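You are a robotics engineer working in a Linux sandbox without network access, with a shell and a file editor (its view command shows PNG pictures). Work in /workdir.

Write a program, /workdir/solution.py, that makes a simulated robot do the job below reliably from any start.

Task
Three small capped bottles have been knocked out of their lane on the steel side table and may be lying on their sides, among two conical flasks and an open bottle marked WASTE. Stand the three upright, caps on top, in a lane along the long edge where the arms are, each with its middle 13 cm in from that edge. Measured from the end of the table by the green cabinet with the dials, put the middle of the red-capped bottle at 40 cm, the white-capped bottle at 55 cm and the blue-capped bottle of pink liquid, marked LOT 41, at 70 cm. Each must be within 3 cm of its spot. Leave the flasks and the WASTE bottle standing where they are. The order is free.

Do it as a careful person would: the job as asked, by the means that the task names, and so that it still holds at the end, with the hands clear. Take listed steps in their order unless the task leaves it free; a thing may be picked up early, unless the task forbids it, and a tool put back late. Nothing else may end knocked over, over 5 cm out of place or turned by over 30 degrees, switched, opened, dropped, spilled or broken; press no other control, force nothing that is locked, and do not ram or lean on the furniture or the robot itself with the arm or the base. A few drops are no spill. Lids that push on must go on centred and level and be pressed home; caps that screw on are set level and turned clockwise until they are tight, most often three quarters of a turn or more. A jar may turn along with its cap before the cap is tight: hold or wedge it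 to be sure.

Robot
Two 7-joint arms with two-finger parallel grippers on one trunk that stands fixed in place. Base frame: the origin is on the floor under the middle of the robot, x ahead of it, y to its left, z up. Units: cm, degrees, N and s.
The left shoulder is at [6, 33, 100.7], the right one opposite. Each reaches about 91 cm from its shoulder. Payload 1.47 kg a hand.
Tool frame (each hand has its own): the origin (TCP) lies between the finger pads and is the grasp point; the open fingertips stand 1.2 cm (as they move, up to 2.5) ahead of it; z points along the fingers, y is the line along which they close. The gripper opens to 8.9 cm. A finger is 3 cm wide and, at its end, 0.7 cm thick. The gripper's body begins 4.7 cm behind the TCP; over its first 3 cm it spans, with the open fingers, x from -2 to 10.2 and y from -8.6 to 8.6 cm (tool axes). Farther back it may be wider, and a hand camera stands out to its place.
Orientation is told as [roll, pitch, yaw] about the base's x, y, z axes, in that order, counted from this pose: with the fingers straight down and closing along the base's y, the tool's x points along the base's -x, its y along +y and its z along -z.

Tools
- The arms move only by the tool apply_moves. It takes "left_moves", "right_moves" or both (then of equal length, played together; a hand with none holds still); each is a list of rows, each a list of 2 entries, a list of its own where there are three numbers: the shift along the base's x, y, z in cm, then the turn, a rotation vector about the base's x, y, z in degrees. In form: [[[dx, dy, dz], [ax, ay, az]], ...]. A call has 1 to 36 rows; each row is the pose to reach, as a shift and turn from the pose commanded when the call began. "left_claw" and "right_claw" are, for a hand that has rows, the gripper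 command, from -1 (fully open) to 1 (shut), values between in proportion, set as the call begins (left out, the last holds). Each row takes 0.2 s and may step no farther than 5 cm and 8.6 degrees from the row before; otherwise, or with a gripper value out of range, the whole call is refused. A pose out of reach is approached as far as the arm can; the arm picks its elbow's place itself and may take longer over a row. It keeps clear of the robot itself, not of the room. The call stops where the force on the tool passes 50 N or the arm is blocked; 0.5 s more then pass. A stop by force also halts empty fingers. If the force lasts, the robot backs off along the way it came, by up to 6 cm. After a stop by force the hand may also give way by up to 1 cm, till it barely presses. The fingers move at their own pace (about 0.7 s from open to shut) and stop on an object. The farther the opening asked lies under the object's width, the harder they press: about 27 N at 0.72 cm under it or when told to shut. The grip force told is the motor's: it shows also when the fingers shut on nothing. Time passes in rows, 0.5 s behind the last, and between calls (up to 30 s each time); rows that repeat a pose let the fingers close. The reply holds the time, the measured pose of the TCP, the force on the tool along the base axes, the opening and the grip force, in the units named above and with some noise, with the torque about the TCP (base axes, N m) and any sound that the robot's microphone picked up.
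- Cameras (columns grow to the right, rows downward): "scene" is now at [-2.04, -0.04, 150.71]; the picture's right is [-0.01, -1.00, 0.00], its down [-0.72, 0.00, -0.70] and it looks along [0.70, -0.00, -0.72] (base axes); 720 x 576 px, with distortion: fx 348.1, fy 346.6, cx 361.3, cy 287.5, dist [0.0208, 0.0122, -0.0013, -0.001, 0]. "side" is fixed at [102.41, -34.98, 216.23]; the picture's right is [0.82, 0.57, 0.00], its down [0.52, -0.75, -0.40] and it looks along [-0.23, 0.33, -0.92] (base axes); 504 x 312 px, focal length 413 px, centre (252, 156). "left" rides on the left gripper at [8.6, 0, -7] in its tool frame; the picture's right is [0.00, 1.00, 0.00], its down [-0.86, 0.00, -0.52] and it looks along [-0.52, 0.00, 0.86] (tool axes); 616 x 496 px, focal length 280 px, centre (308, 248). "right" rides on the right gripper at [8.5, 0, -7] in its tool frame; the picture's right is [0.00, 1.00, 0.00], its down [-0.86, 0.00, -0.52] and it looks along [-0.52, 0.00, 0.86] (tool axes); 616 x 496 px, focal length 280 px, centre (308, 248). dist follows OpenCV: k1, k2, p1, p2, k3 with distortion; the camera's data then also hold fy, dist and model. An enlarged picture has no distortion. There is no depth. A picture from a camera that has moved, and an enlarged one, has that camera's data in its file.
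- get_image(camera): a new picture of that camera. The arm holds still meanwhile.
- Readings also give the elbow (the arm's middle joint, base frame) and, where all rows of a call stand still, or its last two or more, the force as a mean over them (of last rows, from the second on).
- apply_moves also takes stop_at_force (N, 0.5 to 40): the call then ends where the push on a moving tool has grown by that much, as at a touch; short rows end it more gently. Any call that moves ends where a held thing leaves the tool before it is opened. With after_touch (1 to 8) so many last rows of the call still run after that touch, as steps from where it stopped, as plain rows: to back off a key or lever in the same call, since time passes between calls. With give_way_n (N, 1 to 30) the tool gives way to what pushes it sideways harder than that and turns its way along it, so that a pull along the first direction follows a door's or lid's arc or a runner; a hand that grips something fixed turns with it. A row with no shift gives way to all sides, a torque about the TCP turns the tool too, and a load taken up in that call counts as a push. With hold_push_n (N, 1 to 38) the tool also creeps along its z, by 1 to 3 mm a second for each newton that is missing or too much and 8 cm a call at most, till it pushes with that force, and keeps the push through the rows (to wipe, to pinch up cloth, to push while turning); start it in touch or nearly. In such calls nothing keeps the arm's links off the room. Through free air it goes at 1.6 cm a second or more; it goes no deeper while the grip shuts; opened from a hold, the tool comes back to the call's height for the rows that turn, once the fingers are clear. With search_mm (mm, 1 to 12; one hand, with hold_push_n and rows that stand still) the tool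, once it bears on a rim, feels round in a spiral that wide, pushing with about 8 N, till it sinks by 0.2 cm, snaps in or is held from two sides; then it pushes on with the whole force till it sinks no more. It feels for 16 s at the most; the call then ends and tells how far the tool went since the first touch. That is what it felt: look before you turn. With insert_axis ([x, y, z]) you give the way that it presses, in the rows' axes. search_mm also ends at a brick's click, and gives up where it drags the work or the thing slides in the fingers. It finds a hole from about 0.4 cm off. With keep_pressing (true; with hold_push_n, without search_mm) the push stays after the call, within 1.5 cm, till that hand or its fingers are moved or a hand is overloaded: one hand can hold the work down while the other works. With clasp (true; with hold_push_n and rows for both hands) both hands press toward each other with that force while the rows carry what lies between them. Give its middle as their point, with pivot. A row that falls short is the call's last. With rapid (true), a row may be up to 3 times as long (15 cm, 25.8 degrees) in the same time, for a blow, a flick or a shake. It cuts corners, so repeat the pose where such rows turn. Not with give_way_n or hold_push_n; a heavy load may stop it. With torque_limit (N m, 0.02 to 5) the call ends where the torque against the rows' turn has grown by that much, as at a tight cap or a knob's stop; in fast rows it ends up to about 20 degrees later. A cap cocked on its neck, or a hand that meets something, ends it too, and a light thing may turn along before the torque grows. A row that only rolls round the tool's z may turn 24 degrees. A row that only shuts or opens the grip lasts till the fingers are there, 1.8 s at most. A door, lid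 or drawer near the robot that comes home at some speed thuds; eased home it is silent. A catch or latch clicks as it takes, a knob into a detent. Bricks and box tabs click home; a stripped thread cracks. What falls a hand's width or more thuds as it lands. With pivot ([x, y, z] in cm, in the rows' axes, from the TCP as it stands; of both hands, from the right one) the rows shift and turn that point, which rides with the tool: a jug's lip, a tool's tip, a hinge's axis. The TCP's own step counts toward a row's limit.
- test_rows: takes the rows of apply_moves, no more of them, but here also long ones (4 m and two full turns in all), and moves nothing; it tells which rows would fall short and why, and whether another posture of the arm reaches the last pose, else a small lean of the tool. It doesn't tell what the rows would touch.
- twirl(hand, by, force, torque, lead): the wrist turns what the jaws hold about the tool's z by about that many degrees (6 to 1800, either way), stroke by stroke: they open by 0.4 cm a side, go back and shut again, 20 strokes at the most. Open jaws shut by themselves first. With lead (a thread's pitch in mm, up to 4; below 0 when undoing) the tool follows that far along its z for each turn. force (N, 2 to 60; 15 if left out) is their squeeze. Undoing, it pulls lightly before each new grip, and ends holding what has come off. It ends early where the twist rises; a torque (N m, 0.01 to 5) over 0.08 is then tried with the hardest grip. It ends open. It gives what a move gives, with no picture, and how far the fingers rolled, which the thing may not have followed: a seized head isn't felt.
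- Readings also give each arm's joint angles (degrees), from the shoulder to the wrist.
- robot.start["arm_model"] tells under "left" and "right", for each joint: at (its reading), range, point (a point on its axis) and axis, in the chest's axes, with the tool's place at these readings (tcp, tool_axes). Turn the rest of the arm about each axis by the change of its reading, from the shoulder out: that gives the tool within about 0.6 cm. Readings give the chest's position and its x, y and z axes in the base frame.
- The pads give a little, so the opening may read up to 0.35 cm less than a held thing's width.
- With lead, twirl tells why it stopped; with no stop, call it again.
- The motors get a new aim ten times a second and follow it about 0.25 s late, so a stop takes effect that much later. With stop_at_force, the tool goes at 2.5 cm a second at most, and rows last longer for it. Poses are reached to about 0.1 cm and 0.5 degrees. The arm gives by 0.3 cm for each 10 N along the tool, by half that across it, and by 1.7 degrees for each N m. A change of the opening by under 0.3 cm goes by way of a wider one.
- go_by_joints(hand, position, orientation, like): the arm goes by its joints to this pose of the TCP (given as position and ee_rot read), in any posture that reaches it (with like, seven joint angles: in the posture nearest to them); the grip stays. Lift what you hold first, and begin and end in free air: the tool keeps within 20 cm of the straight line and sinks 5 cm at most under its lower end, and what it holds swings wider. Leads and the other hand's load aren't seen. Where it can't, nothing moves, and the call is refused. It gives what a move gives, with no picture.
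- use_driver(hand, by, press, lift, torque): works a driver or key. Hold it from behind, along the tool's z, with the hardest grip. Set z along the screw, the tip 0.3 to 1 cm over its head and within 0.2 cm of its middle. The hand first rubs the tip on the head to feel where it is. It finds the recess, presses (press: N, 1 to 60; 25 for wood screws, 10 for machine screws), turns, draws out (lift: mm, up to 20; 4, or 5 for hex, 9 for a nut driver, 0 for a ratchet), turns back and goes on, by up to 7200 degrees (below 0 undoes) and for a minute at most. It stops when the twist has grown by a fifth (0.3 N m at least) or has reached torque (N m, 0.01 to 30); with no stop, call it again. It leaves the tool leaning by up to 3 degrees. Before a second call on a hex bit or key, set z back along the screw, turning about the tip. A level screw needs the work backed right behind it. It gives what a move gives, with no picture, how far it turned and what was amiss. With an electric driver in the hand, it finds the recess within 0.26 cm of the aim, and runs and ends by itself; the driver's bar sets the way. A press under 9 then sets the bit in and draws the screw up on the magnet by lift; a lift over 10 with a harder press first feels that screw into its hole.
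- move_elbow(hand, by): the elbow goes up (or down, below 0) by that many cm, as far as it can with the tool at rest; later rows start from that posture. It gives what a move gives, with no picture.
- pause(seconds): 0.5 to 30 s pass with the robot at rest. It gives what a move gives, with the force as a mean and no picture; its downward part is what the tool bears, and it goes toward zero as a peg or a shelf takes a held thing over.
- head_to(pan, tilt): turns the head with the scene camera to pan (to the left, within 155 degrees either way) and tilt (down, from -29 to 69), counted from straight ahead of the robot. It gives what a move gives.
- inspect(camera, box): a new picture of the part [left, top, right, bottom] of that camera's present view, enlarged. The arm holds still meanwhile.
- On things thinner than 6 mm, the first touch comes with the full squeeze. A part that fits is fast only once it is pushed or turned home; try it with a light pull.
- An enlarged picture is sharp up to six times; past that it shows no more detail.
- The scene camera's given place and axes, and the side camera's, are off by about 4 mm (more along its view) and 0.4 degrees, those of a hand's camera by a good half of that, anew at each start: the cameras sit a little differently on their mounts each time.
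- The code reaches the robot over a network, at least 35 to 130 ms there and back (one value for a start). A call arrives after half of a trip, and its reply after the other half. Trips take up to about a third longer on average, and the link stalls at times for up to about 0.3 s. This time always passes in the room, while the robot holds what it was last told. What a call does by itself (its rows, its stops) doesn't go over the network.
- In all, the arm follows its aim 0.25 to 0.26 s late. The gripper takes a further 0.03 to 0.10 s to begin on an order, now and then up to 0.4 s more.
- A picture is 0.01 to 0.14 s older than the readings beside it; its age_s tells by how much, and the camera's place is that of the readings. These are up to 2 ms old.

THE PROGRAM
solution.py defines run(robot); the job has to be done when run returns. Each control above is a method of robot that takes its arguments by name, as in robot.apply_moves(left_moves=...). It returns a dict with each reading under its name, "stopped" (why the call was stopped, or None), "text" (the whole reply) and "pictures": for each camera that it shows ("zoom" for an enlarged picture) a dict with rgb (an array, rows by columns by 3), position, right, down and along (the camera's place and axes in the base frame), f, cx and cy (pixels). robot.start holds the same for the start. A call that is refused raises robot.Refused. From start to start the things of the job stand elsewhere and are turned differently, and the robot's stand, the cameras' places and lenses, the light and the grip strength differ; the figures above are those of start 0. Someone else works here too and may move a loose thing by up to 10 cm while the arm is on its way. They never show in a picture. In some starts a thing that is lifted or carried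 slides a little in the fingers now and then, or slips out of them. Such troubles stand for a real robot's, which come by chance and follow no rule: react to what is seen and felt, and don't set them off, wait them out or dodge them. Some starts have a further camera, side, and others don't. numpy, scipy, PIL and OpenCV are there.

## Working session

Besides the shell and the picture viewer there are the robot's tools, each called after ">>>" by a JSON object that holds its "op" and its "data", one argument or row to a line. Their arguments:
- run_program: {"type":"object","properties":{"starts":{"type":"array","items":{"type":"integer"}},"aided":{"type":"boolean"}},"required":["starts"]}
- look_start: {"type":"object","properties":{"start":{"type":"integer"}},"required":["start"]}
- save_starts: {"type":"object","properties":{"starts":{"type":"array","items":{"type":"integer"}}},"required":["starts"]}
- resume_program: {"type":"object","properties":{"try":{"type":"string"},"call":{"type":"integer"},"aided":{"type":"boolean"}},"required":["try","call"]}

Start 0 reads:
time: 0.0
left_position: [36.45, 14.32, 124.19]
left_ee_rot: [0.0, 0.0, 0.0]
left_force: [0.0, -0.6, -0.2]
left_moment: [0.02, 0.01, 0.01]
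left_width: 8.88
left_finger_force: 0.1
left_joint angles: [53.9, -14.3, -16.9, 84.5, -4.4, 109.2, -144.0]
left_elbow: [5.83, 35.32, 130.11]
right_position: [35.36, -16.86, 122.11]
right_ee_rot: [0.0, 0.0, 0.0]
right_force: [0.6, -0.5, 1.0]
right_moment: [-0.01, -0.02, 0.0]
right_width: 8.86
right_finger_force: 0.1
right_joint angles: [67.0, -23.0, -25.6, 93.8, -10.2, 106.9, -139.8]
right_elbow: [5.36, -40.47, 129.5]
chest position: [-0.01, 0.01, 100.71]
chest axes: [[1.0, -0.0004, 0.0], [0.0004, 1.0, 0.0], [0.0, 0.0, 1.0]]
head pan, tilt: [-0.3, 45.7]
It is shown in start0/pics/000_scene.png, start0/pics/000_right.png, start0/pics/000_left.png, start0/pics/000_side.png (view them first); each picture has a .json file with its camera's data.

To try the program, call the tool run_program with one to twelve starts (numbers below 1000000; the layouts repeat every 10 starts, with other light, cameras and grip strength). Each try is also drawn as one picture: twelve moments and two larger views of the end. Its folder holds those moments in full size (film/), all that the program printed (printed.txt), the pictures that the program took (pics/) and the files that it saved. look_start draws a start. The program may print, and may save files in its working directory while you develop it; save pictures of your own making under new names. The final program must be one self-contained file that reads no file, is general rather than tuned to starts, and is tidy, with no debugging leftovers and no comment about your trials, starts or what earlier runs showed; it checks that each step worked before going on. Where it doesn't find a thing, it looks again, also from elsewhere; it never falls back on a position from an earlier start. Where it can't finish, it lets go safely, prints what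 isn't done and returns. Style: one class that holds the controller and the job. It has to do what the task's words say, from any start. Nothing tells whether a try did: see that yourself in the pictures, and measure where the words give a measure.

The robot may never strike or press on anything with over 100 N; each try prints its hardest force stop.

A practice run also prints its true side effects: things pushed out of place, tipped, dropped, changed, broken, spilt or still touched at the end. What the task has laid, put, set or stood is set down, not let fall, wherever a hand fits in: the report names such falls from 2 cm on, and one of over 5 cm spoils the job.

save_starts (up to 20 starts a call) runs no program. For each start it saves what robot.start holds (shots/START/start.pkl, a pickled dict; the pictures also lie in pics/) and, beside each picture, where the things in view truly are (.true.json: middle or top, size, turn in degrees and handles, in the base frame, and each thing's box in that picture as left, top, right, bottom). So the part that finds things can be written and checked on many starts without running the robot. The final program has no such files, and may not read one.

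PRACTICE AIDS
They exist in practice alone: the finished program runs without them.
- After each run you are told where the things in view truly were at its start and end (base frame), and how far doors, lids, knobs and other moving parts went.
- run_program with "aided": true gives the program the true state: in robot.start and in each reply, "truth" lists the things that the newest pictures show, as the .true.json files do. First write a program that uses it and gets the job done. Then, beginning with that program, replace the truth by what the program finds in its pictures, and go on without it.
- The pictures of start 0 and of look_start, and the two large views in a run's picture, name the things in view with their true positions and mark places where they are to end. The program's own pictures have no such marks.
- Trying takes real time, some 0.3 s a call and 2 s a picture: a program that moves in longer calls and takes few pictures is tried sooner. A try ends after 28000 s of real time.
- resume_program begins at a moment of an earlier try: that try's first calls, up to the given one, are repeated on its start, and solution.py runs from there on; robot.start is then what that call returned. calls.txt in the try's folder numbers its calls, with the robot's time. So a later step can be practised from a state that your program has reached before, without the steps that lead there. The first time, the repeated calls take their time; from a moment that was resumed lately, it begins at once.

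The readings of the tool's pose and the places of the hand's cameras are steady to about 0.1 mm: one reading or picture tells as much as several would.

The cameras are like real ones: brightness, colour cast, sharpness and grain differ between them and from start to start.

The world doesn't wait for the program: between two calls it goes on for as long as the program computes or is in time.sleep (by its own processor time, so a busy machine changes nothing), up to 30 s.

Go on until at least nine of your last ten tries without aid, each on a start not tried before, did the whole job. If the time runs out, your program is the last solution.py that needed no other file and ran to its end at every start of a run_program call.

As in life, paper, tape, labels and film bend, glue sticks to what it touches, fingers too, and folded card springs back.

```bash
cd /workdir; ls -laR . | head -60; for f in start0/pics/*.json; do echo $f; cat $f; echo; done; nproc; free -g; python3 -c "import cv2, scipy, numpy; print(cv2.__version__, scipy.__version__, numpy.__version__)"; python3 --version; pip list 2>/dev/null
```

```text
.:
total 16
drwxr-xr-x  4 agent agent 4096 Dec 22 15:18 .
drwxr-xr-x 22 root  root  4096 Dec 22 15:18 ..
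drwxr-xr-x  2 agent agent 4096 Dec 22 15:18 pics
drwxr-xr-x  3 agent agent 4096 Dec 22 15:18 start0

./pics:
total 8
drwxr-xr-x 2 agent agent 4096 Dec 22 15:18 .
drwxr-xr-x 4 agent agent 4096 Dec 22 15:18 ..

./start0:
total 12
drwxr-xr-x 3 agent agent 4096 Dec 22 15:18 .
drwxr-xr-x 4 agent agent 4096 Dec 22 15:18 ..
drwxr-xr-x 2 agent agent 4096 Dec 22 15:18 pics

./start0/pics:
total 1584
drwxr-xr-x 2 agent agent   4096 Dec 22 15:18 .
drwxr-xr-x 3 agent agent   4096 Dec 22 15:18 ..
-rw-r--r-- 1 agent agent    194 Jan  1  1970 000_left.json
-rw-r--r-- 1 agent agent 403016 Jan  1  1970 000_left.png
-rw-r--r-- 1 agent agent    194 Jan  1  1970 000_right.json
-rw-r--r-- 1 agent agent 413644 Jan  1  1970 000_right.png
-rw-r--r-- 1 agent agent    271 Jan  1  1970 000_scene.json
-rw-r--r-- 1 agent agent 522307 Jan  1  1970 000_scene.png
-rw-r--r-- 1 agent agent    194 Jan  1  1970 000_side.json
-rw-r--r-- 1 agent agent 251517 Jan  1  1970 000_side.png
start0/pics/000_left.json
{"position": [27.92, 14.34, 131.16], "right": [0.0016, 1.0, -0.001], "down": [0.8556, -0.0009, 0.5176], "along": [0.5176, -0.0017, -0.8556], "f": 280.1, "cx": 308.0, "cy": 248.0, "age_s": 0.017}
start0/pics/000_right.json
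{"position": [26.81, -16.84, 129.14], "right": [0.0017, 1.0, -0.001], "down": [0.8557, -0.001, 0.5174], "along": [0.5174, -0.0017, -0.8557], "f": 280.1, "cx": 308.0, "cy": 248.0, "age_s": 0.042}
start0/pics/000_scene.json
{"position": [-2.04, -0.04, 150.71], "right": [-0.0056, -1.0, 0.0], "down": [-0.7162, 0.004, -0.6979], "along": [0.6979, -0.0039, -0.7162], "f": 348.1, "cx": 361.3, "cy": 287.5, "fy": 346.6, "dist": [0.0208, 0.0122, -0.0013, -0.001, 0], "model": "radial", "age_s": 0.029}
start0/pics/000_side.json
{"position": [102.41, -34.98, 216.23], "right": [0.8226, 0.5687, 0.0], "down": [0.5209, -0.7535, -0.4012], "along": [-0.2281, 0.33, -0.916], "f": 413.4, "cx": 252.0, "cy": 156.0, "age_s": 0.093}
2
               total        used        free      shared  buff/cache   available
Mem:               3           0           3           0           0           3
Swap:              0           0           0
4.12.0 1.16.1 2.3.5
Python 3.13.15
```

View /workdir/start0/pics/000_scene.png

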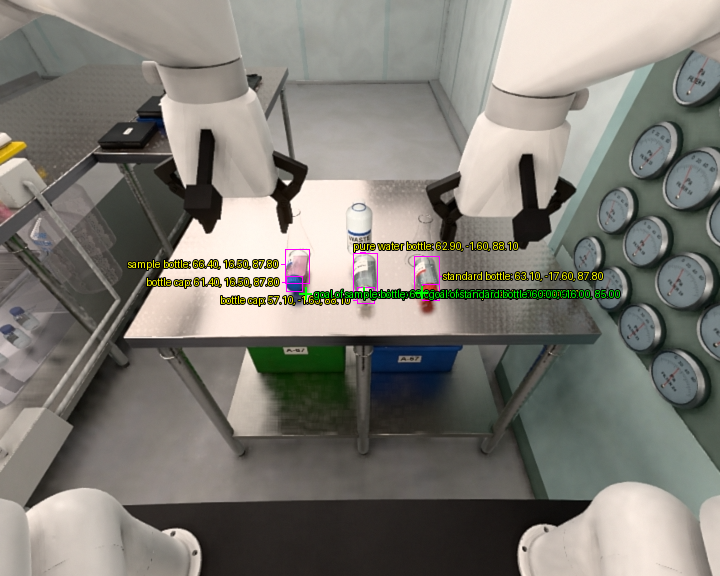

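View /workdir/start0/pics/000_right.png

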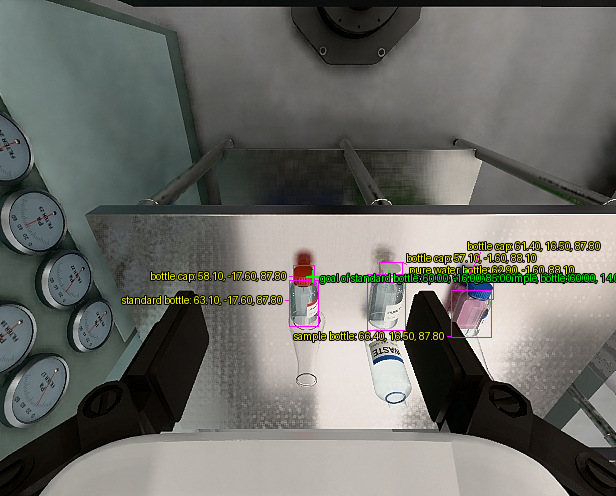

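View /workdir/start0/pics/000_left.png

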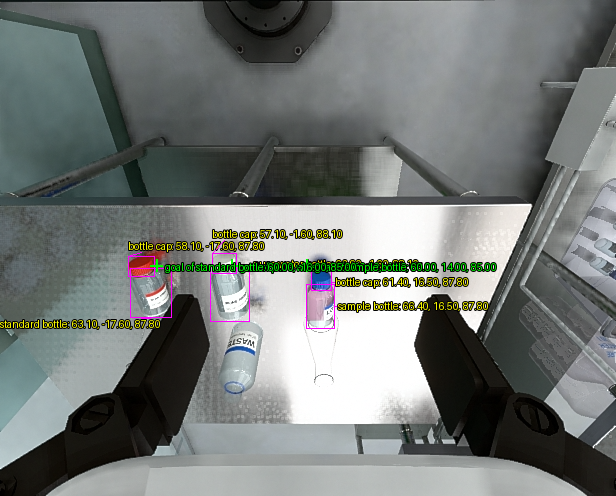

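View /workdir/start0/pics/000_side.png

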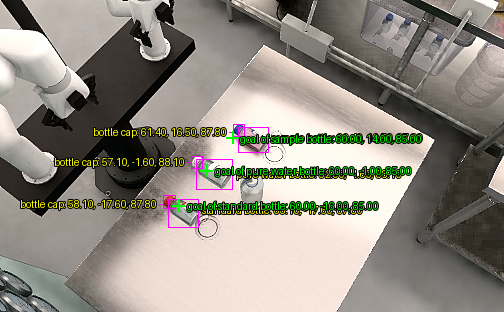

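>>> {"op": "save_starts", "data": {
  "starts": [0,1,2,3,4,5,6,7,8,9,10,11,12,13,14,15,16,17,18,19]
}}

```text
shots/0: start.pkl, pics/000_scene.true.json, pics/000_right.true.json, pics/000_left.true.json, pics/000_side.true.json
shots/1: start.pkl, pics/000_scene.true.json, pics/000_right.true.json, pics/000_left.true.json, pics/000_side.true.json
shots/2: start.pkl, pics/000_scene.true.json, pics/000_right.true.json, pics/000_left.true.json, pics/000_side.true.json
shots/3: start.pkl, pics/000_scene.true.json, pics/000_right.true.json, pics/000_left.true.json, pics/000_side.true.json
shots/4: start.pkl, pics/000_scene.true.json, pics/000_right.true.json, pics/000_left.true.json, pics/000_side.true.json
shots/5: start.pkl, pics/000_scene.true.json, pics/000_right.true.json, pics/000_left.true.json, pics/000_side.true.json
shots/6: start.pkl, pics/000_scene.true.json, pics/000_right.true.json, pics/000_left.true.json, pics/000_side.true.json
shots/7: start.pkl, pics/000_scene.true.json, pics/000_right.true.json, pics/000_left.true.json, pics/000_side.true.json
shots/8: start.pkl, pics/000_scene.true.json, pics/000_right.true.json, pics/000_left.true.json, pics/000_side.true.json
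shots/9: start.pkl, pics/000_scene.true.json, pics/000_right.true.json, pics/000_left.true.json, pics/000_side.true.json
shots/10: start.pkl, pics/000_scene.true.json, pics/000_right.true.json, pics/000_left.true.json, pics/000_side.true.json
shots/11: start.pkl, pics/000_scene.true.json, pics/000_right.true.json, pics/000_left.true.json, pics/000_side.true.json
shots/12: start.pkl, pics/000_scene.true.json, pics/000_right.true.json, pics/000_left.true.json, pics/000_side.true.json
shots/13: start.pkl, pics/000_scene.true.json, pics/000_right.true.json, pics/000_left.true.json, pics/000_side.true.json
shots/14: start.pkl, pics/000_scene.true.json, pics/000_right.true.json, pics/000_left.true.json, pics/000_side.true.json
shots/15: start.pkl, pics/000_scene.true.json, pics/000_right.true.json, pics/000_left.true.json, pics/000_side.true.json
shots/16: start.pkl, pics/000_scene.true.json, pics/000_right.true.json, pics/000_left.true.json, pics/000_side.true.json
shots/17: start.pkl, pics/000_scene.true.json, pics/000_right.true.json, pics/000_left.true.json, pics/000_side.true.json
shots/18: start.pkl, pics/000_scene.true.json, pics/000_right.true.json, pics/000_left.true.json, pics/000_side.true.json
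shots/19: start.pkl, pics/000_scene.true.json, pics/000_right.true.json, pics/000_left.true.json, pics/000_side.true.json
```

```bash
cd /workdir; ls shots/0 shots/0/pics; cat shots/0/pics/000_scene.true.json; echo; python3 -c "
import pickle,numpy as np,pprint
d=pickle.load(open('shots/0/start.pkl','rb'))
for k,v in d.items():
    if k=='pictures':
        for c,p in v.items(): print(c,{a:(b if a!='rgb' else (b.shape,b.dtype)) for a,b in p.items()})
    else: print(k,repr(v))
"
```

```text
shots/0:
pics
start.pkl

shots/0/pics:
000_left.json
000_left.png
000_left.true.json
000_right.json
000_right.png
000_right.true.json
000_scene.json
000_scene.png
000_scene.true.json
000_side.json
000_side.png
000_side.true.json
{"time_s": 0.0, "things": [{"name": "pure water bottle", "centre": [62.9, -1.6, 88.1], "size": [6.2, 6.2, 12.8], "yaw": 91.0, "tilt": 90, "foot_top_z": [83.7, 92.5], "box": [353, 253, 377, 293]}, {"name": "side table top", "top": [85.0, 0.0, 85.0], "size": [64.0, 100.0], "yaw": 180.0}, {"name": "sample bottle", "centre": [66.4, 16.5, 87.8], "size": [5.6, 5.6, 11.3], "yaw": 90.0, "tilt": 90, "foot_top_z": [84.4, 91.2], "box": [285, 249, 309, 283]}, {"name": "standard bottle", "centre": [63.1, -17.6, 87.8], "size": [5.6, 5.6, 11.3], "yaw": 90.0, "tilt": 90, "foot_top_z": [84.4, 91.2], "box": [414, 256, 439, 291]}, {"name": "bottle cap", "centre": [58.1, -17.6, 87.8], "size": [3.9, 3.9, 1.9], "yaw": 90.0, "tilt": 90, "foot_top_z": [85.4, 90.2], "box": [422, 284, 439, 300]}, {"name": "bottle cap", "centre": [57.1, -1.6, 88.1], "size": [3.9, 3.9, 1.9], "yaw": 91.0, "tilt": 90, "foot_top_z": [85.4, 90.8], "box": [357, 287, 374, 303]}, {"name": "bottle cap", "centre": [61.4, 16.5, 87.8], "size": [3.9, 3.9, 1.9], "yaw": 90.0, "tilt": 90, "foot_top_z": [85.4, 90.1],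 "box": [286, 276, 302, 291]}]}
stopped None
text 'time: 0.0\nleft_position: [36.45, 14.32, 124.19]\nleft_ee_rot: [0.0, 0.0, 0.0]\nleft_force: [0.0, -0.6, -0.2]\nleft_moment: [0.02, 0.01, 0.01]\nleft_width: 8.88\nleft_finger_force: 0.1\nleft_joint angles: [53.9, -14.3, -16.9, 84.5, -4.4, 109.2, -144.0]\nleft_elbow: [5.83, 35.32, 130.11]\nright_position: [35.36, -16.86, 122.11]\nright_ee_rot: [0.0, 0.0, 0.0]\nright_force: [0.6, -0.5, 1.0]\nright_moment: [-0.01, -0.02, 0.0]\nright_width: 8.86\nright_finger_force: 0.1\nright_joint angles: [67.0, -23.0, -25.6, 93.8, -10.2, 106.9, -139.8]\nright_elbow: [5.36, -40.47, 129.5]\nchest position: [-0.01, 0.01, 100.71]\nchest axes: [[1.0, -0.0004, 0.0], [0.0004, 1.0, 0.0], [0.0, 0.0, 1.0]]\nhead pan, tilt: [-0.3, 45.7]'
time 0.0
left_position [36.45, 14.32, 124.19]
left_ee_rot [0.0, 0.0, 0.0]
left_force [0.0, -0.6, -0.2]
left_moment [0.02, 0.01, 0.01]
left_width 8.88
left_finger_force 0.1
left_joint angles [53.9, -14.3, -16.9, 84.5, -4.4, 109.2, -144.0]
left_elbow [5.83, 35.32, 130.11]
right_position [35.36, -16.86, 122.11]
right_ee_rot [0.0, 0.0, 0.0]
right_force [0.6, -0.5, 1.0]
right_moment [-0.01, -0.02, 0.0]
right_width 8.86
right_finger_force 0.1
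right_joint angles [67.0, -23.0, -25.6, 93.8, -10.2, 106.9, -139.8]
right_elbow [5.36, -40.47, 129.5]
chest position [-0.01, 0.01, 100.71]
chest axes [[1.0, -0.0004, 0.0], [0.0004, 1.0, 0.0], [0.0, 0.0, 1.0]]
head pan, tilt [-0.3, 45.7]
scene {'position': array([-2.0400e+00, -4.0000e-02,  1.5071e+02]), 'right': array([-0.0056, -1.    ,  0.    ]), 'down': array([-0.7162,  0.004 , -0.6979]), 'along': array([ 0.6979, -0.0039, -0.7162]), 'f': 348.1, 'cx': 361.3, 'cy': 287.5, 'fy': 346.6, 'dist': array([ 0.0208,  0.0122, -0.0013, -0.001 ,  0.    ]), 'model': 'radial', 'age_s': 0.029, 'rgb': ((576, 720, 3), dtype('uint8'))}
right {'position': array([ 26.81, -16.84, 129.14]), 'right': array([ 0.0017,  1.    , -0.001 ]), 'down': array([ 0.8557, -0.001 ,  0.5174]), 'along': array([ 0.5174, -0.0017, -0.8557]), 'f': 280.1, 'cx': 308.0, 'cy': 248.0, 'age_s': 0.042, 'rgb': ((496, 616, 3), dtype('uint8'))}
left {'position': array([ 27.92,  14.34, 131.16]), 'right': array([ 0.0016,  1.    , -0.001 ]), 'down': array([ 0.8556, -0.0009,  0.5176]), 'along': array([ 0.5176, -0.0017, -0.8556]), 'f': 280.1, 'cx': 308.0, 'cy': 248.0, 'age_s': 0.017, 'rgb': ((496, 616, 3), dtype('uint8'))}
side {'position': array([102.41, -34.98, 216.23]), 'right': array([0.8226, 0.5687, 0.    ]), 'down': array([ 0.5209, -0.7535, -0.4012]), 'along': array([-0.2281,  0.33  , -0.916 ]), 'f': 413.4, 'cx': 252.0, 'cy': 156.0, 'age_s': 0.093, 'rgb': ((312, 504, 3), dtype('uint8'))}
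arm_model {'left': {'at': [53.86, -14.33, -16.93, 84.53, -4.37, 109.16, -144.03], 'range': [[-175.0, 175.0], [-116.0, 118.0], [-175.0, 175.0], [-3.0, 181.0], [-175.0, 175.0], [-95.0, 178.0], [-175.0, 175.0]], 'point': [[6.0, 33.0, 0.0], [6.0, 33.0, 0.0], [1.72, 38.86, 28.39], [5.83, 35.83, 29.63], [30.3, 18.78, 48.17], [30.3, 18.78, 48.17], [36.45, 14.32, 38.47]], 'axis': [[0.0, 0.0, -1.0], [0.8076, 0.5897, 0.0], [0.146, -0.1999, -0.9689], [0.6062, 0.792, -0.0721], [-0.7643, 0.5552, -0.3281], [0.5877, 0.8091, 0.0], [0.0, 0.0, 1.0]], 'slides': [False, False, False, False, False, False, False], 'tcp': [36.45, 14.32, 23.49], 'tool_axes': [[-1.0, 0.0004, 0.0], [0.0004, 1.0, 0.0], [0.0, 0.0, -1.0]]}, 'right': {'at': [67.03, -22.98, -25.65, 93.76, -10.17, 106.91, -139.78], 'range': [[-175.0, 175.0], [-116.0, 118.0], [-175.0, 175.0], [-3.0, 181.0], [-175.0, 175.0], [-95.0, 178.0], [-175.0, 175.0]], 'point': [[6.0, -33.0, 0.0], [6.0, -33.0, 0.0], [1.54, -43.53, 26.97], [5.33, -40.41, 28.82], [29.55, -21.74, 46.08], [29.55, -21.74, 46.08], [35.35, -16.83, 36.38]], 'axis': [[0.0, 0.0, 1.0], [-0.9207, 0.3903, 0.0], [-0.1524, -0.3595, 0.9206], [-0.6745, 0.7187, 0.169], [0.7309, 0.6175, 0.2908], [-0.6454, 0.7639, 0.0], [0.0, 0.0, -1.0]], 'slides': [False, False, False, False, False, False, False], 'tcp': [35.35, -16.83, 21.4], 'tool_axes': [[-1.0, 0.0004, 0.0], [0.0004, 1.0, 0.0], [0.0, 0.0, -1.0]]}}
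```

```bash
cd /workdir; python3 -c "
import json,pickle,glob
for s in range(20):
    seen={}
    for c in ['scene','left','right','side']:
        try: t=json.load(open(f'shots/{s}/pics/000_{c}.true.json'))
        except: continue
        for x in t['things']:
            key=(x['name'],tuple(x.get('centre',x.get('top'))))
            seen[key]={k:v for k,v in x.items() if k not in('box','name')}
    d=pickle.load(open(f'shots/{s}/start.pkl','rb'))
    print('start',s,d['chest position'],d['chest axes'][0],d['head pan, tilt'],d['left_position'],d['right_position'],list(d['pictures']))
    for k in sorted(seen): print('   ',k[0],seen[k])
"
python3 -c "
from PIL import Image
import pickle
for name,rng in (('a',range(0,6)),('b',range(6,12))):
  W=Image.new('RGB',(720*3,576*2))
  for i,s in enumerate(rng):
    d=pickle.load(open(f'/workdir/shots/{s}/start.pkl','rb'))
    W.paste(Image.fromarray(d['pictures']['scene']['rgb']),((i%3)*720,(i//3)*576))
  W.save(f'/tmp/m_{name}.png')
"
```

```text
start 0 [-0.01, 0.01, 100.71] [1.0, -0.0004, 0.0] [-0.3, 45.7] [36.45, 14.32, 124.19] [35.36, -16.86, 122.11] ['scene', 'right', 'left', 'side']
    bottle cap {'centre': [57.1, -1.6, 88.1], 'size': [3.9, 3.9, 1.9], 'yaw': 91.0, 'tilt': 90, 'foot_top_z': [85.4, 90.8]}
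    bottle cap {'centre': [58.1, -17.6, 87.8], 'size': [3.9, 3.9, 1.9], 'yaw': 90.0, 'tilt': 90, 'foot_top_z': [85.4, 90.2]}
    bottle cap {'centre': [61.4, 16.5, 87.8], 'size': [3.9, 3.9, 1.9], 'yaw': 90.0, 'tilt': 90, 'foot_top_z': [85.4, 90.1]}
    pure water bottle {'centre': [62.9, -1.6, 88.1], 'size': [6.2, 6.2, 12.8], 'yaw': 91.0, 'tilt': 90, 'foot_top_z': [83.7, 92.5]}
    sample bottle {'centre': [66.4, 16.5, 87.8], 'size': [5.6, 5.6, 11.3], 'yaw': 90.0, 'tilt': 90, 'foot_top_z': [84.4, 91.2]}
    side table top {'top': [85.0, 0.0, 85.0], 'size': [64.0, 100.0], 'yaw': 180.0}
    standard bottle {'centre': [63.1, -17.6, 87.8], 'size': [5.6, 5.6, 11.3], 'yaw': 90.0, 'tilt': 90, 'foot_top_z': [84.4, 91.2]}
start 1 [-0.0, 0.0, 100.7] [1.0, -0.0004, 0.0] [4.3, 33.9] [26.29, 18.31, 130.49] [31.13, -7.6, 128.75] ['scene', 'right', 'left', 'side']
    pure water bottle {'centre': [70.3, 11.6, 88.1], 'size': [6.2, 6.2, 12.8], 'yaw': 91.0, 'tilt': 90, 'foot_top_z': [83.8, 92.4]}
    sample bottle {'centre': [73.8, 28.6, 87.8], 'size': [5.6, 5.6, 11.3], 'yaw': 90.0, 'tilt': 90, 'foot_top_z': [84.0, 91.6]}
    side table top {'top': [85.0, 5.0, 85.0], 'size': [64.0, 100.0], 'yaw': 180.0}
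    standard bottle {'centre': [70.5, -4.8, 87.8], 'size': [5.6, 5.6, 11.3], 'yaw': 90.0, 'tilt': 90, 'foot_top_z': [84.4, 91.2]}
start 2 [-0.01, -0.01, 100.69] [1.0, -0.0004, 0.0] [-1.2, 36.5] [35.77, 15.94, 122.1] [37.21, -12.16, 122.1] ['scene', 'right', 'left', 'side']
    bottle cap {'centre': [57.7, -1.5, 88.1], 'size': [3.9, 3.9, 1.9], 'yaw': 91.0, 'tilt': 90, 'foot_top_z': [85.4, 90.8]}
    bottle cap {'centre': [58.7, -17.6, 87.8], 'size': [3.9, 3.9, 1.9], 'yaw': 90.0, 'tilt': 90, 'foot_top_z': [85.4, 90.2]}
    bottle cap {'centre': [62.0, 16.5, 87.8], 'size': [3.9, 3.9, 1.9], 'yaw': 90.0, 'tilt': 90, 'foot_top_z': [85.4, 90.2]}
    pure water bottle {'centre': [63.5, -1.5, 88.1], 'size': [6.2, 6.2, 12.8], 'yaw': 91.0, 'tilt': 90, 'foot_top_z': [83.7, 92.4]}
    sample bottle {'centre': [67.0, 16.5, 87.8], 'size': [5.6, 5.6, 11.3], 'yaw': 90.0, 'tilt': 90, 'foot_top_z': [84.4, 91.2]}
    side table top {'top': [85.0, 0.0, 85.0], 'size': [64.0, 100.0], 'yaw': 180.0}
    standard bottle {'centre': [63.7, -17.6, 87.8], 'size': [5.6, 5.6, 11.3], 'yaw': 90.0, 'tilt': 90, 'foot_top_z': [84.4, 91.2]}
start 3 [0.01, -0.0, 100.71] [1.0, -0.0004, 0.0] [-2.4, 44.7] [37.35, 11.7, 122.11] [37.14, -12.39, 124.38] ['scene', 'right', 'left', 'side']
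    bottle cap {'centre': [61.1, -1.3, 88.1], 'size': [3.9, 3.9, 1.9], 'yaw': 91.0, 'tilt': 90, 'foot_top_z': [85.4, 90.8]}
    bottle cap {'centre': [62.1, -17.6, 87.8], 'size': [3.9, 3.9, 1.9], 'yaw': 90.0, 'tilt': 90, 'foot_top_z': [85.4, 90.2]}
    bottle cap {'centre': [65.3, 16.6, 87.8], 'size': [3.9, 3.9, 1.9], 'yaw': 90.0, 'tilt': 90, 'foot_top_z': [85.5, 90.0]}
    pure water bottle {'centre': [66.9, -1.2, 88.1], 'size': [6.2, 6.2, 12.8], 'yaw': 91.0, 'tilt': 90, 'foot_top_z': [83.8, 92.4]}
    sample bottle {'centre': [70.3, 16.6, 87.8], 'size': [5.6, 5.6, 11.3], 'yaw': 90.0, 'tilt': 90, 'foot_top_z': [84.5, 91.1]}
    side table top {'top': [85.0, 0.0, 85.0], 'size': [64.0, 100.0], 'yaw': 180.0}
    standard bottle {'centre': [67.1, -17.6, 87.8], 'size': [5.6, 5.6, 11.3], 'yaw': 90.0, 'tilt': 90, 'foot_top_z': [84.4, 91.2]}
start 4 [0.01, -0.01, 100.7] [1.0, -0.0004, 0.0] [-1.2, 42.4] [30.32, 10.39, 129.53] [29.0, -13.64, 130.51] ['scene', 'right', 'left', 'side']
    pure water bottle {'centre': [70.3, -13.8, 88.1], 'size': [6.2, 6.2, 12.8], 'yaw': 91.0, 'tilt': 90, 'foot_top_z': [84.8, 91.4]}
    sample bottle {'centre': [73.8, 2.1, 87.7], 'size': [5.6, 5.6, 11.3], 'yaw': 88.0, 'tilt': 91, 'foot_top_z': [84.2, 91.2]}
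    side table top {'top': [85.0, 0.0, 85.0], 'size': [64.0, 100.0], 'yaw': 180.0}
    standard bottle {'centre': [70.5, -31.8, 87.8], 'size': [5.6, 5.6, 11.3], 'yaw': 90.0, 'tilt': 90, 'foot_top_z': [84.4, 91.2]}
start 5 [0.0, -0.01, 100.7] [1.0, 0.0, 0.0] [3.7, 37.9] [37.11, 12.54, 124.53] [29.72, -11.97, 127.74] ['scene', 'right', 'left', 'side']
    pure water bottle {'centre': [75.3, -14.0, 88.1], 'size': [6.2, 6.2, 12.8], 'yaw': 91.0, 'tilt': 90, 'foot_top_z': [83.7, 92.4]}
    sample bottle {'centre': [78.8, 3.8, 87.7], 'size': [5.6, 5.6, 11.3], 'yaw': 88.0, 'tilt': 91, 'foot_top_z': [84.2, 91.2]}
    side table top {'top': [90.0, 5.0, 85.0], 'size': [64.0, 100.0], 'yaw': -180.0}
    standard bottle {'centre': [75.5, -30.2, 87.8], 'size': [5.6, 5.6, 11.3], 'yaw': 90.0, 'tilt': 90, 'foot_top_z': [84.4, 91.2]}
start 6 [0.0, -0.01, 100.72] [1.0, -0.0004, 0.0] [-5.7, 29.6] [36.76, 13.54, 122.11] [27.18, -17.06, 132.87] ['scene', 'right', 'left', 'side']
    pure water bottle {'centre': [70.3, -12.2, 88.1], 'size': [6.2, 6.2, 12.8], 'yaw': 91.0, 'tilt': 90, 'foot_top_z': [84.3, 91.9]}
    sample bottle {'centre': [73.7, 4.5, 87.8], 'size': [5.6, 5.6, 11.3], 'yaw': 90.0, 'tilt': 90, 'foot_top_z': [84.5, 91.0]}
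    side table top {'top': [85.0, -5.0, 85.0], 'size': [64.0, 100.0], 'yaw': 180.0}
    standard bottle {'centre': [70.5, -29.1, 87.8], 'size': [5.6, 5.6, 11.3], 'yaw': 91.0, 'tilt': 90, 'foot_top_z': [84.9, 90.7]}
start 7 [0.01, 0.0, 100.72] [1.0, 0.0, 0.0] [-0.8, 41.2] [37.56, 11.09, 122.11] [33.88, -19.62, 125.32] ['scene', 'right', 'left', 'side']
    pure water bottle {'centre': [75.3, -8.7, 88.1], 'size': [6.2, 6.2, 12.8], 'yaw': 91.0, 'tilt': 90, 'foot_top_z': [84.7, 91.5]}
    sample bottle {'centre': [78.8, 7.6, 87.8], 'size': [5.6, 5.6, 11.3], 'yaw': 90.0, 'tilt': 90, 'foot_top_z': [84.6, 91.0]}
    side table top {'top': [90.0, 5.0, 85.0], 'size': [64.0, 100.0], 'yaw': -180.0}
    standard bottle {'centre': [75.5, -26.7, 87.8], 'size': [5.6, 5.6, 11.3], 'yaw': 90.0, 'tilt': 90, 'foot_top_z': [84.4, 91.2]}
start 8 [0.01, -0.02, 100.71] [1.0, -0.0004, 0.0] [-0.7, 38.5] [30.96, 8.23, 129.53] [35.82, -15.82, 126.2] ['scene', 'right', 'left', 'side']
    pure water bottle {'centre': [70.3, -9.7, 88.1], 'size': [6.2, 6.2, 12.8], 'yaw': 91.0, 'tilt': 90, 'foot_top_z': [84.3, 91.9]}
    sample bottle {'centre': [73.8, 6.9, 87.7], 'size': [5.6, 5.6, 11.3], 'yaw': 88.0, 'tilt': 91, 'foot_top_z': [84.2, 91.2]}
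    side table top {'top': [85.0, 0.0, 85.0], 'size': [64.0, 100.0], 'yaw': 180.0}
    standard bottle {'centre': [70.5, -27.1, 87.8], 'size': [5.6, 5.6, 11.3], 'yaw': 90.0, 'tilt': 90, 'foot_top_z': [84.4, 91.2]}
start 9 [-0.01, -0.0, 100.7] [1.0, -0.0004, 0.0] [-0.8, 32.7] [37.47, 11.37, 124.29] [28.08, -15.43, 130.88] ['scene', 'right', 'left', 'side']
    pure water bottle {'centre': [75.3, -5.3, 88.1], 'size': [6.2, 6.2, 12.8], 'yaw': 91.0, 'tilt': 90, 'foot_top_z': [83.7, 92.5]}
    sample bottle {'centre': [78.8, 8.3, 87.8], 'size': [5.6, 5.6, 11.3], 'yaw': 90.0, 'tilt': 90, 'foot_top_z': [84.3, 91.2]}
    side table top {'top': [90.0, 0.0, 85.0], 'size': [64.0, 100.0], 'yaw': 180.0}
    standard bottle {'centre': [75.5, -21.3, 87.8], 'size': [5.6, 5.6, 11.3], 'yaw': 90.0, 'tilt': 90, 'foot_top_z': [84.4, 91.2]}
start 10 [-0.02, -0.0, 100.72] [1.0, 0.0, 0.0] [-3.3, 33.2] [29.88, 11.64, 129.58] [34.82, -17.87, 126.87] ['scene', 'right', 'left', 'side']
    pure water bottle {'centre': [62.9, -1.5, 88.1], 'size': [6.2, 6.2, 12.8], 'yaw': 91.0, 'tilt': 90, 'foot_top_z': [83.7, 92.5]}
    sample bottle {'centre': [66.4, 16.5, 87.8], 'size': [5.6, 5.6, 11.3], 'yaw': 90.0, 'tilt': 90, 'foot_top_z': [84.4, 91.2]}
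    side table top {'top': [85.0, 0.0, 85.0], 'size': [64.0, 100.0], 'yaw': -180.0}
    standard bottle {'centre': [63.1, -17.6, 87.8], 'size': [5.6, 5.6, 11.3], 'yaw': 90.0, 'tilt': 90, 'foot_top_z': [84.4, 91.2]}
start 11 [-0.0, -0.01, 100.72] [1.0, 0.0, 0.0] [4.9, 38.4] [26.84, 17.47, 132.64] [30.52, -9.73, 128.91] ['scene', 'right', 'left', 'side']
    pure water bottle {'centre': [70.3, 11.6, 88.1], 'size': [6.2, 6.2, 12.8], 'yaw': 91.0, 'tilt': 90, 'foot_top_z': [83.8, 92.4]}
    sample bottle {'centre': [73.8, 28.6, 87.8], 'size': [5.6, 5.6, 11.3], 'yaw': 90.0, 'tilt': 90, 'foot_top_z': [84.0, 91.6]}
    side table top {'top': [85.0, 5.0, 85.0], 'size': [64.0, 100.0], 'yaw': -180.0}
    standard bottle {'centre': [70.5, -4.8, 87.8], 'size': [5.6, 5.6, 11.3], 'yaw': 90.0, 'tilt': 90, 'foot_top_z': [84.4, 91.2]}
start 12 [0.0, -0.01, 100.7] [1.0, -0.0004, 0.0] [0.7, 29.7] [35.07, 17.43, 125.49] [34.49, -18.55, 122.1] ['scene', 'right', 'left', 'side']
    bottle cap {'centre': [57.7, -1.5, 88.1], 'size': [3.9, 3.9, 1.9], 'yaw': 91.0, 'tilt': 90, 'foot_top_z': [85.4, 90.8]}
    bottle cap {'centre': [58.7, -17.6, 87.8], 'size': [3.9, 3.9, 1.9], 'yaw': 90.0, 'tilt': 90, 'foot_top_z': [85.4, 90.2]}
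    pure water bottle {'centre': [63.5, -1.5, 88.1], 'size': [6.2, 6.2, 12.8], 'yaw': 91.0, 'tilt': 90, 'foot_top_z': [83.7, 92.4]}
    sample bottle {'centre': [67.0, 16.5, 87.8], 'size': [5.6, 5.6, 11.3], 'yaw': 90.0, 'tilt': 90, 'foot_top_z': [84.4, 91.2]}
    side table top {'top': [85.0, 0.0, 85.0], 'size': [64.0, 100.0], 'yaw': 180.0}
    standard bottle {'centre': [63.7, -17.6, 87.8], 'size': [5.6, 5.6, 11.3], 'yaw': 90.0, 'tilt': 90, 'foot_top_z': [84.4, 91.2]}
start 13 [0.01, -0.01, 100.7] [1.0, -0.0004, 0.0] [-2.2, 36.0] [30.24, 10.57, 128.92] [35.07, -17.44, 124.56] ['scene', 'right', 'left', 'side']
    pure water bottle {'centre': [66.9, -1.2, 88.1], 'size': [6.2, 6.2, 12.8], 'yaw': 91.0, 'tilt': 90, 'foot_top_z': [83.8, 92.4]}
    sample bottle {'centre': [70.3, 16.6, 87.8], 'size': [5.6, 5.6, 11.3], 'yaw': 90.0, 'tilt': 90, 'foot_top_z': [84.5, 91.1]}
    side table top {'top': [85.0, 0.0, 85.0], 'size': [64.0, 100.0], 'yaw': 180.0}
    standard bottle {'centre': [67.1, -17.6, 87.8], 'size': [5.6, 5.6, 11.3], 'yaw': 90.0, 'tilt': 90, 'foot_top_z': [84.4, 91.2]}
start 14 [-0.01, 0.01, 100.7] [1.0, -0.0004, 0.0] [3.6, 44.8] [31.21, 7.24, 125.06] [33.91, -19.63, 125.37] ['scene', 'right', 'left', 'side']
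    pure water bottle {'centre': [70.3, -13.8, 88.1], 'size': [6.2, 6.2, 12.8], 'yaw': 91.0, 'tilt': 90, 'foot_top_z': [84.8, 91.4]}
    sample bottle {'centre': [73.8, 2.1, 87.7], 'size': [5.6, 5.6, 11.3], 'yaw': 88.0, 'tilt': 91, 'foot_top_z': [84.2, 91.2]}
    side table top {'top': [85.0, 0.0, 85.0], 'size': [64.0, 100.0], 'yaw': 180.0}
    standard bottle {'centre': [70.5, -31.8, 87.8], 'size': [5.6, 5.6, 11.3], 'yaw': 90.0, 'tilt': 90, 'foot_top_z': [84.4, 91.2]}
start 15 [-0.0, -0.02, 100.7] [1.0, -0.0004, 0.0] [3.2, 32.4] [37.43, 11.49, 122.1] [28.28, -15.03, 130.78] ['scene', 'right', 'left', 'side']
    pure water bottle {'centre': [75.3, -14.0, 88.1], 'size': [6.2, 6.2, 12.8], 'yaw': 91.0, 'tilt': 90, 'foot_top_z': [83.7, 92.4]}
    sample bottle {'centre': [78.8, 3.7, 87.7], 'size': [5.6, 5.6, 11.3], 'yaw': 88.0, 'tilt': 91, 'foot_top_z': [84.2, 91.2]}
    side table top {'top': [90.0, 5.0, 85.0], 'size': [64.0, 100.0], 'yaw': 180.0}
    standard bottle {'centre': [75.5, -30.2, 87.8], 'size': [5.6, 5.6, 11.3], 'yaw': 90.0, 'tilt': 90, 'foot_top_z': [84.4, 91.2]}
start 16 [0.01, -0.0, 100.7] [1.0, -0.0004, 0.0] [-1.8, 47.5] [30.88, 8.62, 124.14] [34.84, -17.92, 122.09] ['scene', 'right', 'left', 'side']
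    pure water bottle {'centre': [70.3, -12.2, 88.1], 'size': [6.2, 6.2, 12.8], 'yaw': 91.0, 'tilt': 90, 'foot_top_z': [84.3, 91.9]}
    sample bottle {'centre': [73.7, 4.5, 87.8], 'size': [5.6, 5.6, 11.3], 'yaw': 90.0, 'tilt': 90, 'foot_top_z': [84.5, 91.0]}
    side table top {'top': [85.0, -5.0, 85.0], 'size': [64.0, 100.0], 'yaw': 180.0}
    standard bottle {'centre': [70.5, -29.1, 87.8], 'size': [5.6, 5.6, 11.3], 'yaw': 91.0, 'tilt': 90, 'foot_top_z': [84.9, 90.7]}
start 17 [-0.0, 0.0, 100.71] [1.0, -0.0004, 0.0] [4.1, 34.5] [37.07, 12.6, 124.91] [36.52, -14.14, 122.1] ['scene', 'right', 'left', 'side']
    pure water bottle {'centre': [75.3, -8.8, 88.1], 'size': [6.2, 6.2, 12.8], 'yaw': 91.0, 'tilt': 90, 'foot_top_z': [84.7, 91.5]}
    sample bottle {'centre': [78.8, 7.5, 87.8], 'size': [5.6, 5.6, 11.3], 'yaw': 90.0, 'tilt': 90, 'foot_top_z': [84.6, 91.0]}
    side table top {'top': [90.0, 5.0, 85.0], 'size': [64.0, 100.0], 'yaw': 180.0}
    standard bottle {'centre': [75.5, -26.7, 87.8], 'size': [5.6, 5.6, 11.3], 'yaw': 90.0, 'tilt': 90, 'foot_top_z': [84.4, 91.2]}
start 18 [0.0, 0.01, 100.7] [1.0, -0.0004, 0.0] [0.9, 43.4] [38.16, 8.78, 122.1] [35.6, -16.26, 122.1] ['scene', 'right', 'left', 'side']
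    bottle cap {'centre': [64.5, -9.7, 88.1], 'size': [3.9, 3.9, 1.9], 'yaw': 91.0, 'tilt': 90, 'foot_top_z': [85.7, 90.5]}
    pure water bottle {'centre': [70.3, -9.7, 88.1], 'size': [6.2, 6.2, 12.8], 'yaw': 91.0, 'tilt': 90, 'foot_top_z': [84.3, 91.9]}
    sample bottle {'centre': [73.8, 6.9, 87.7], 'size': [5.6, 5.6, 11.3], 'yaw': 88.0, 'tilt': 91, 'foot_top_z': [84.2, 91.2]}
    side table top {'top': [85.0, 0.0, 85.0], 'size': [64.0, 100.0], 'yaw': 180.0}
    standard bottle {'centre': [70.5, -27.1, 87.8], 'size': [5.6, 5.6, 11.3], 'yaw': 90.0, 'tilt': 90, 'foot_top_z': [84.4, 91.2]}
start 19 [0.0, 0.02, 100.69] [1.0, 0.0, 0.0] [-0.3, 28.9] [29.52, 12.45, 129.03] [30.26, -10.54, 129.39] ['scene', 'right', 'left', 'side']
    pure water bottle {'centre': [75.3, -5.2, 88.1], 'size': [6.2, 6.2, 12.8], 'yaw': 91.0, 'tilt': 90, 'foot_top_z': [83.7, 92.5]}
    sample bottle {'centre': [78.8, 8.3, 87.8], 'size': [5.6, 5.6, 11.3], 'yaw': 90.0, 'tilt': 90, 'foot_top_z': [84.3, 91.2]}
    side table top {'top': [90.0, 0.0, 85.0], 'size': [64.0, 100.0], 'yaw': -180.0}
    standard bottle {'centre': [75.5, -21.2, 87.8], 'size': [5.6, 5.6, 11.3], 'yaw': 90.0, 'tilt': 90, 'foot_top_z': [84.4, 91.2]}
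```

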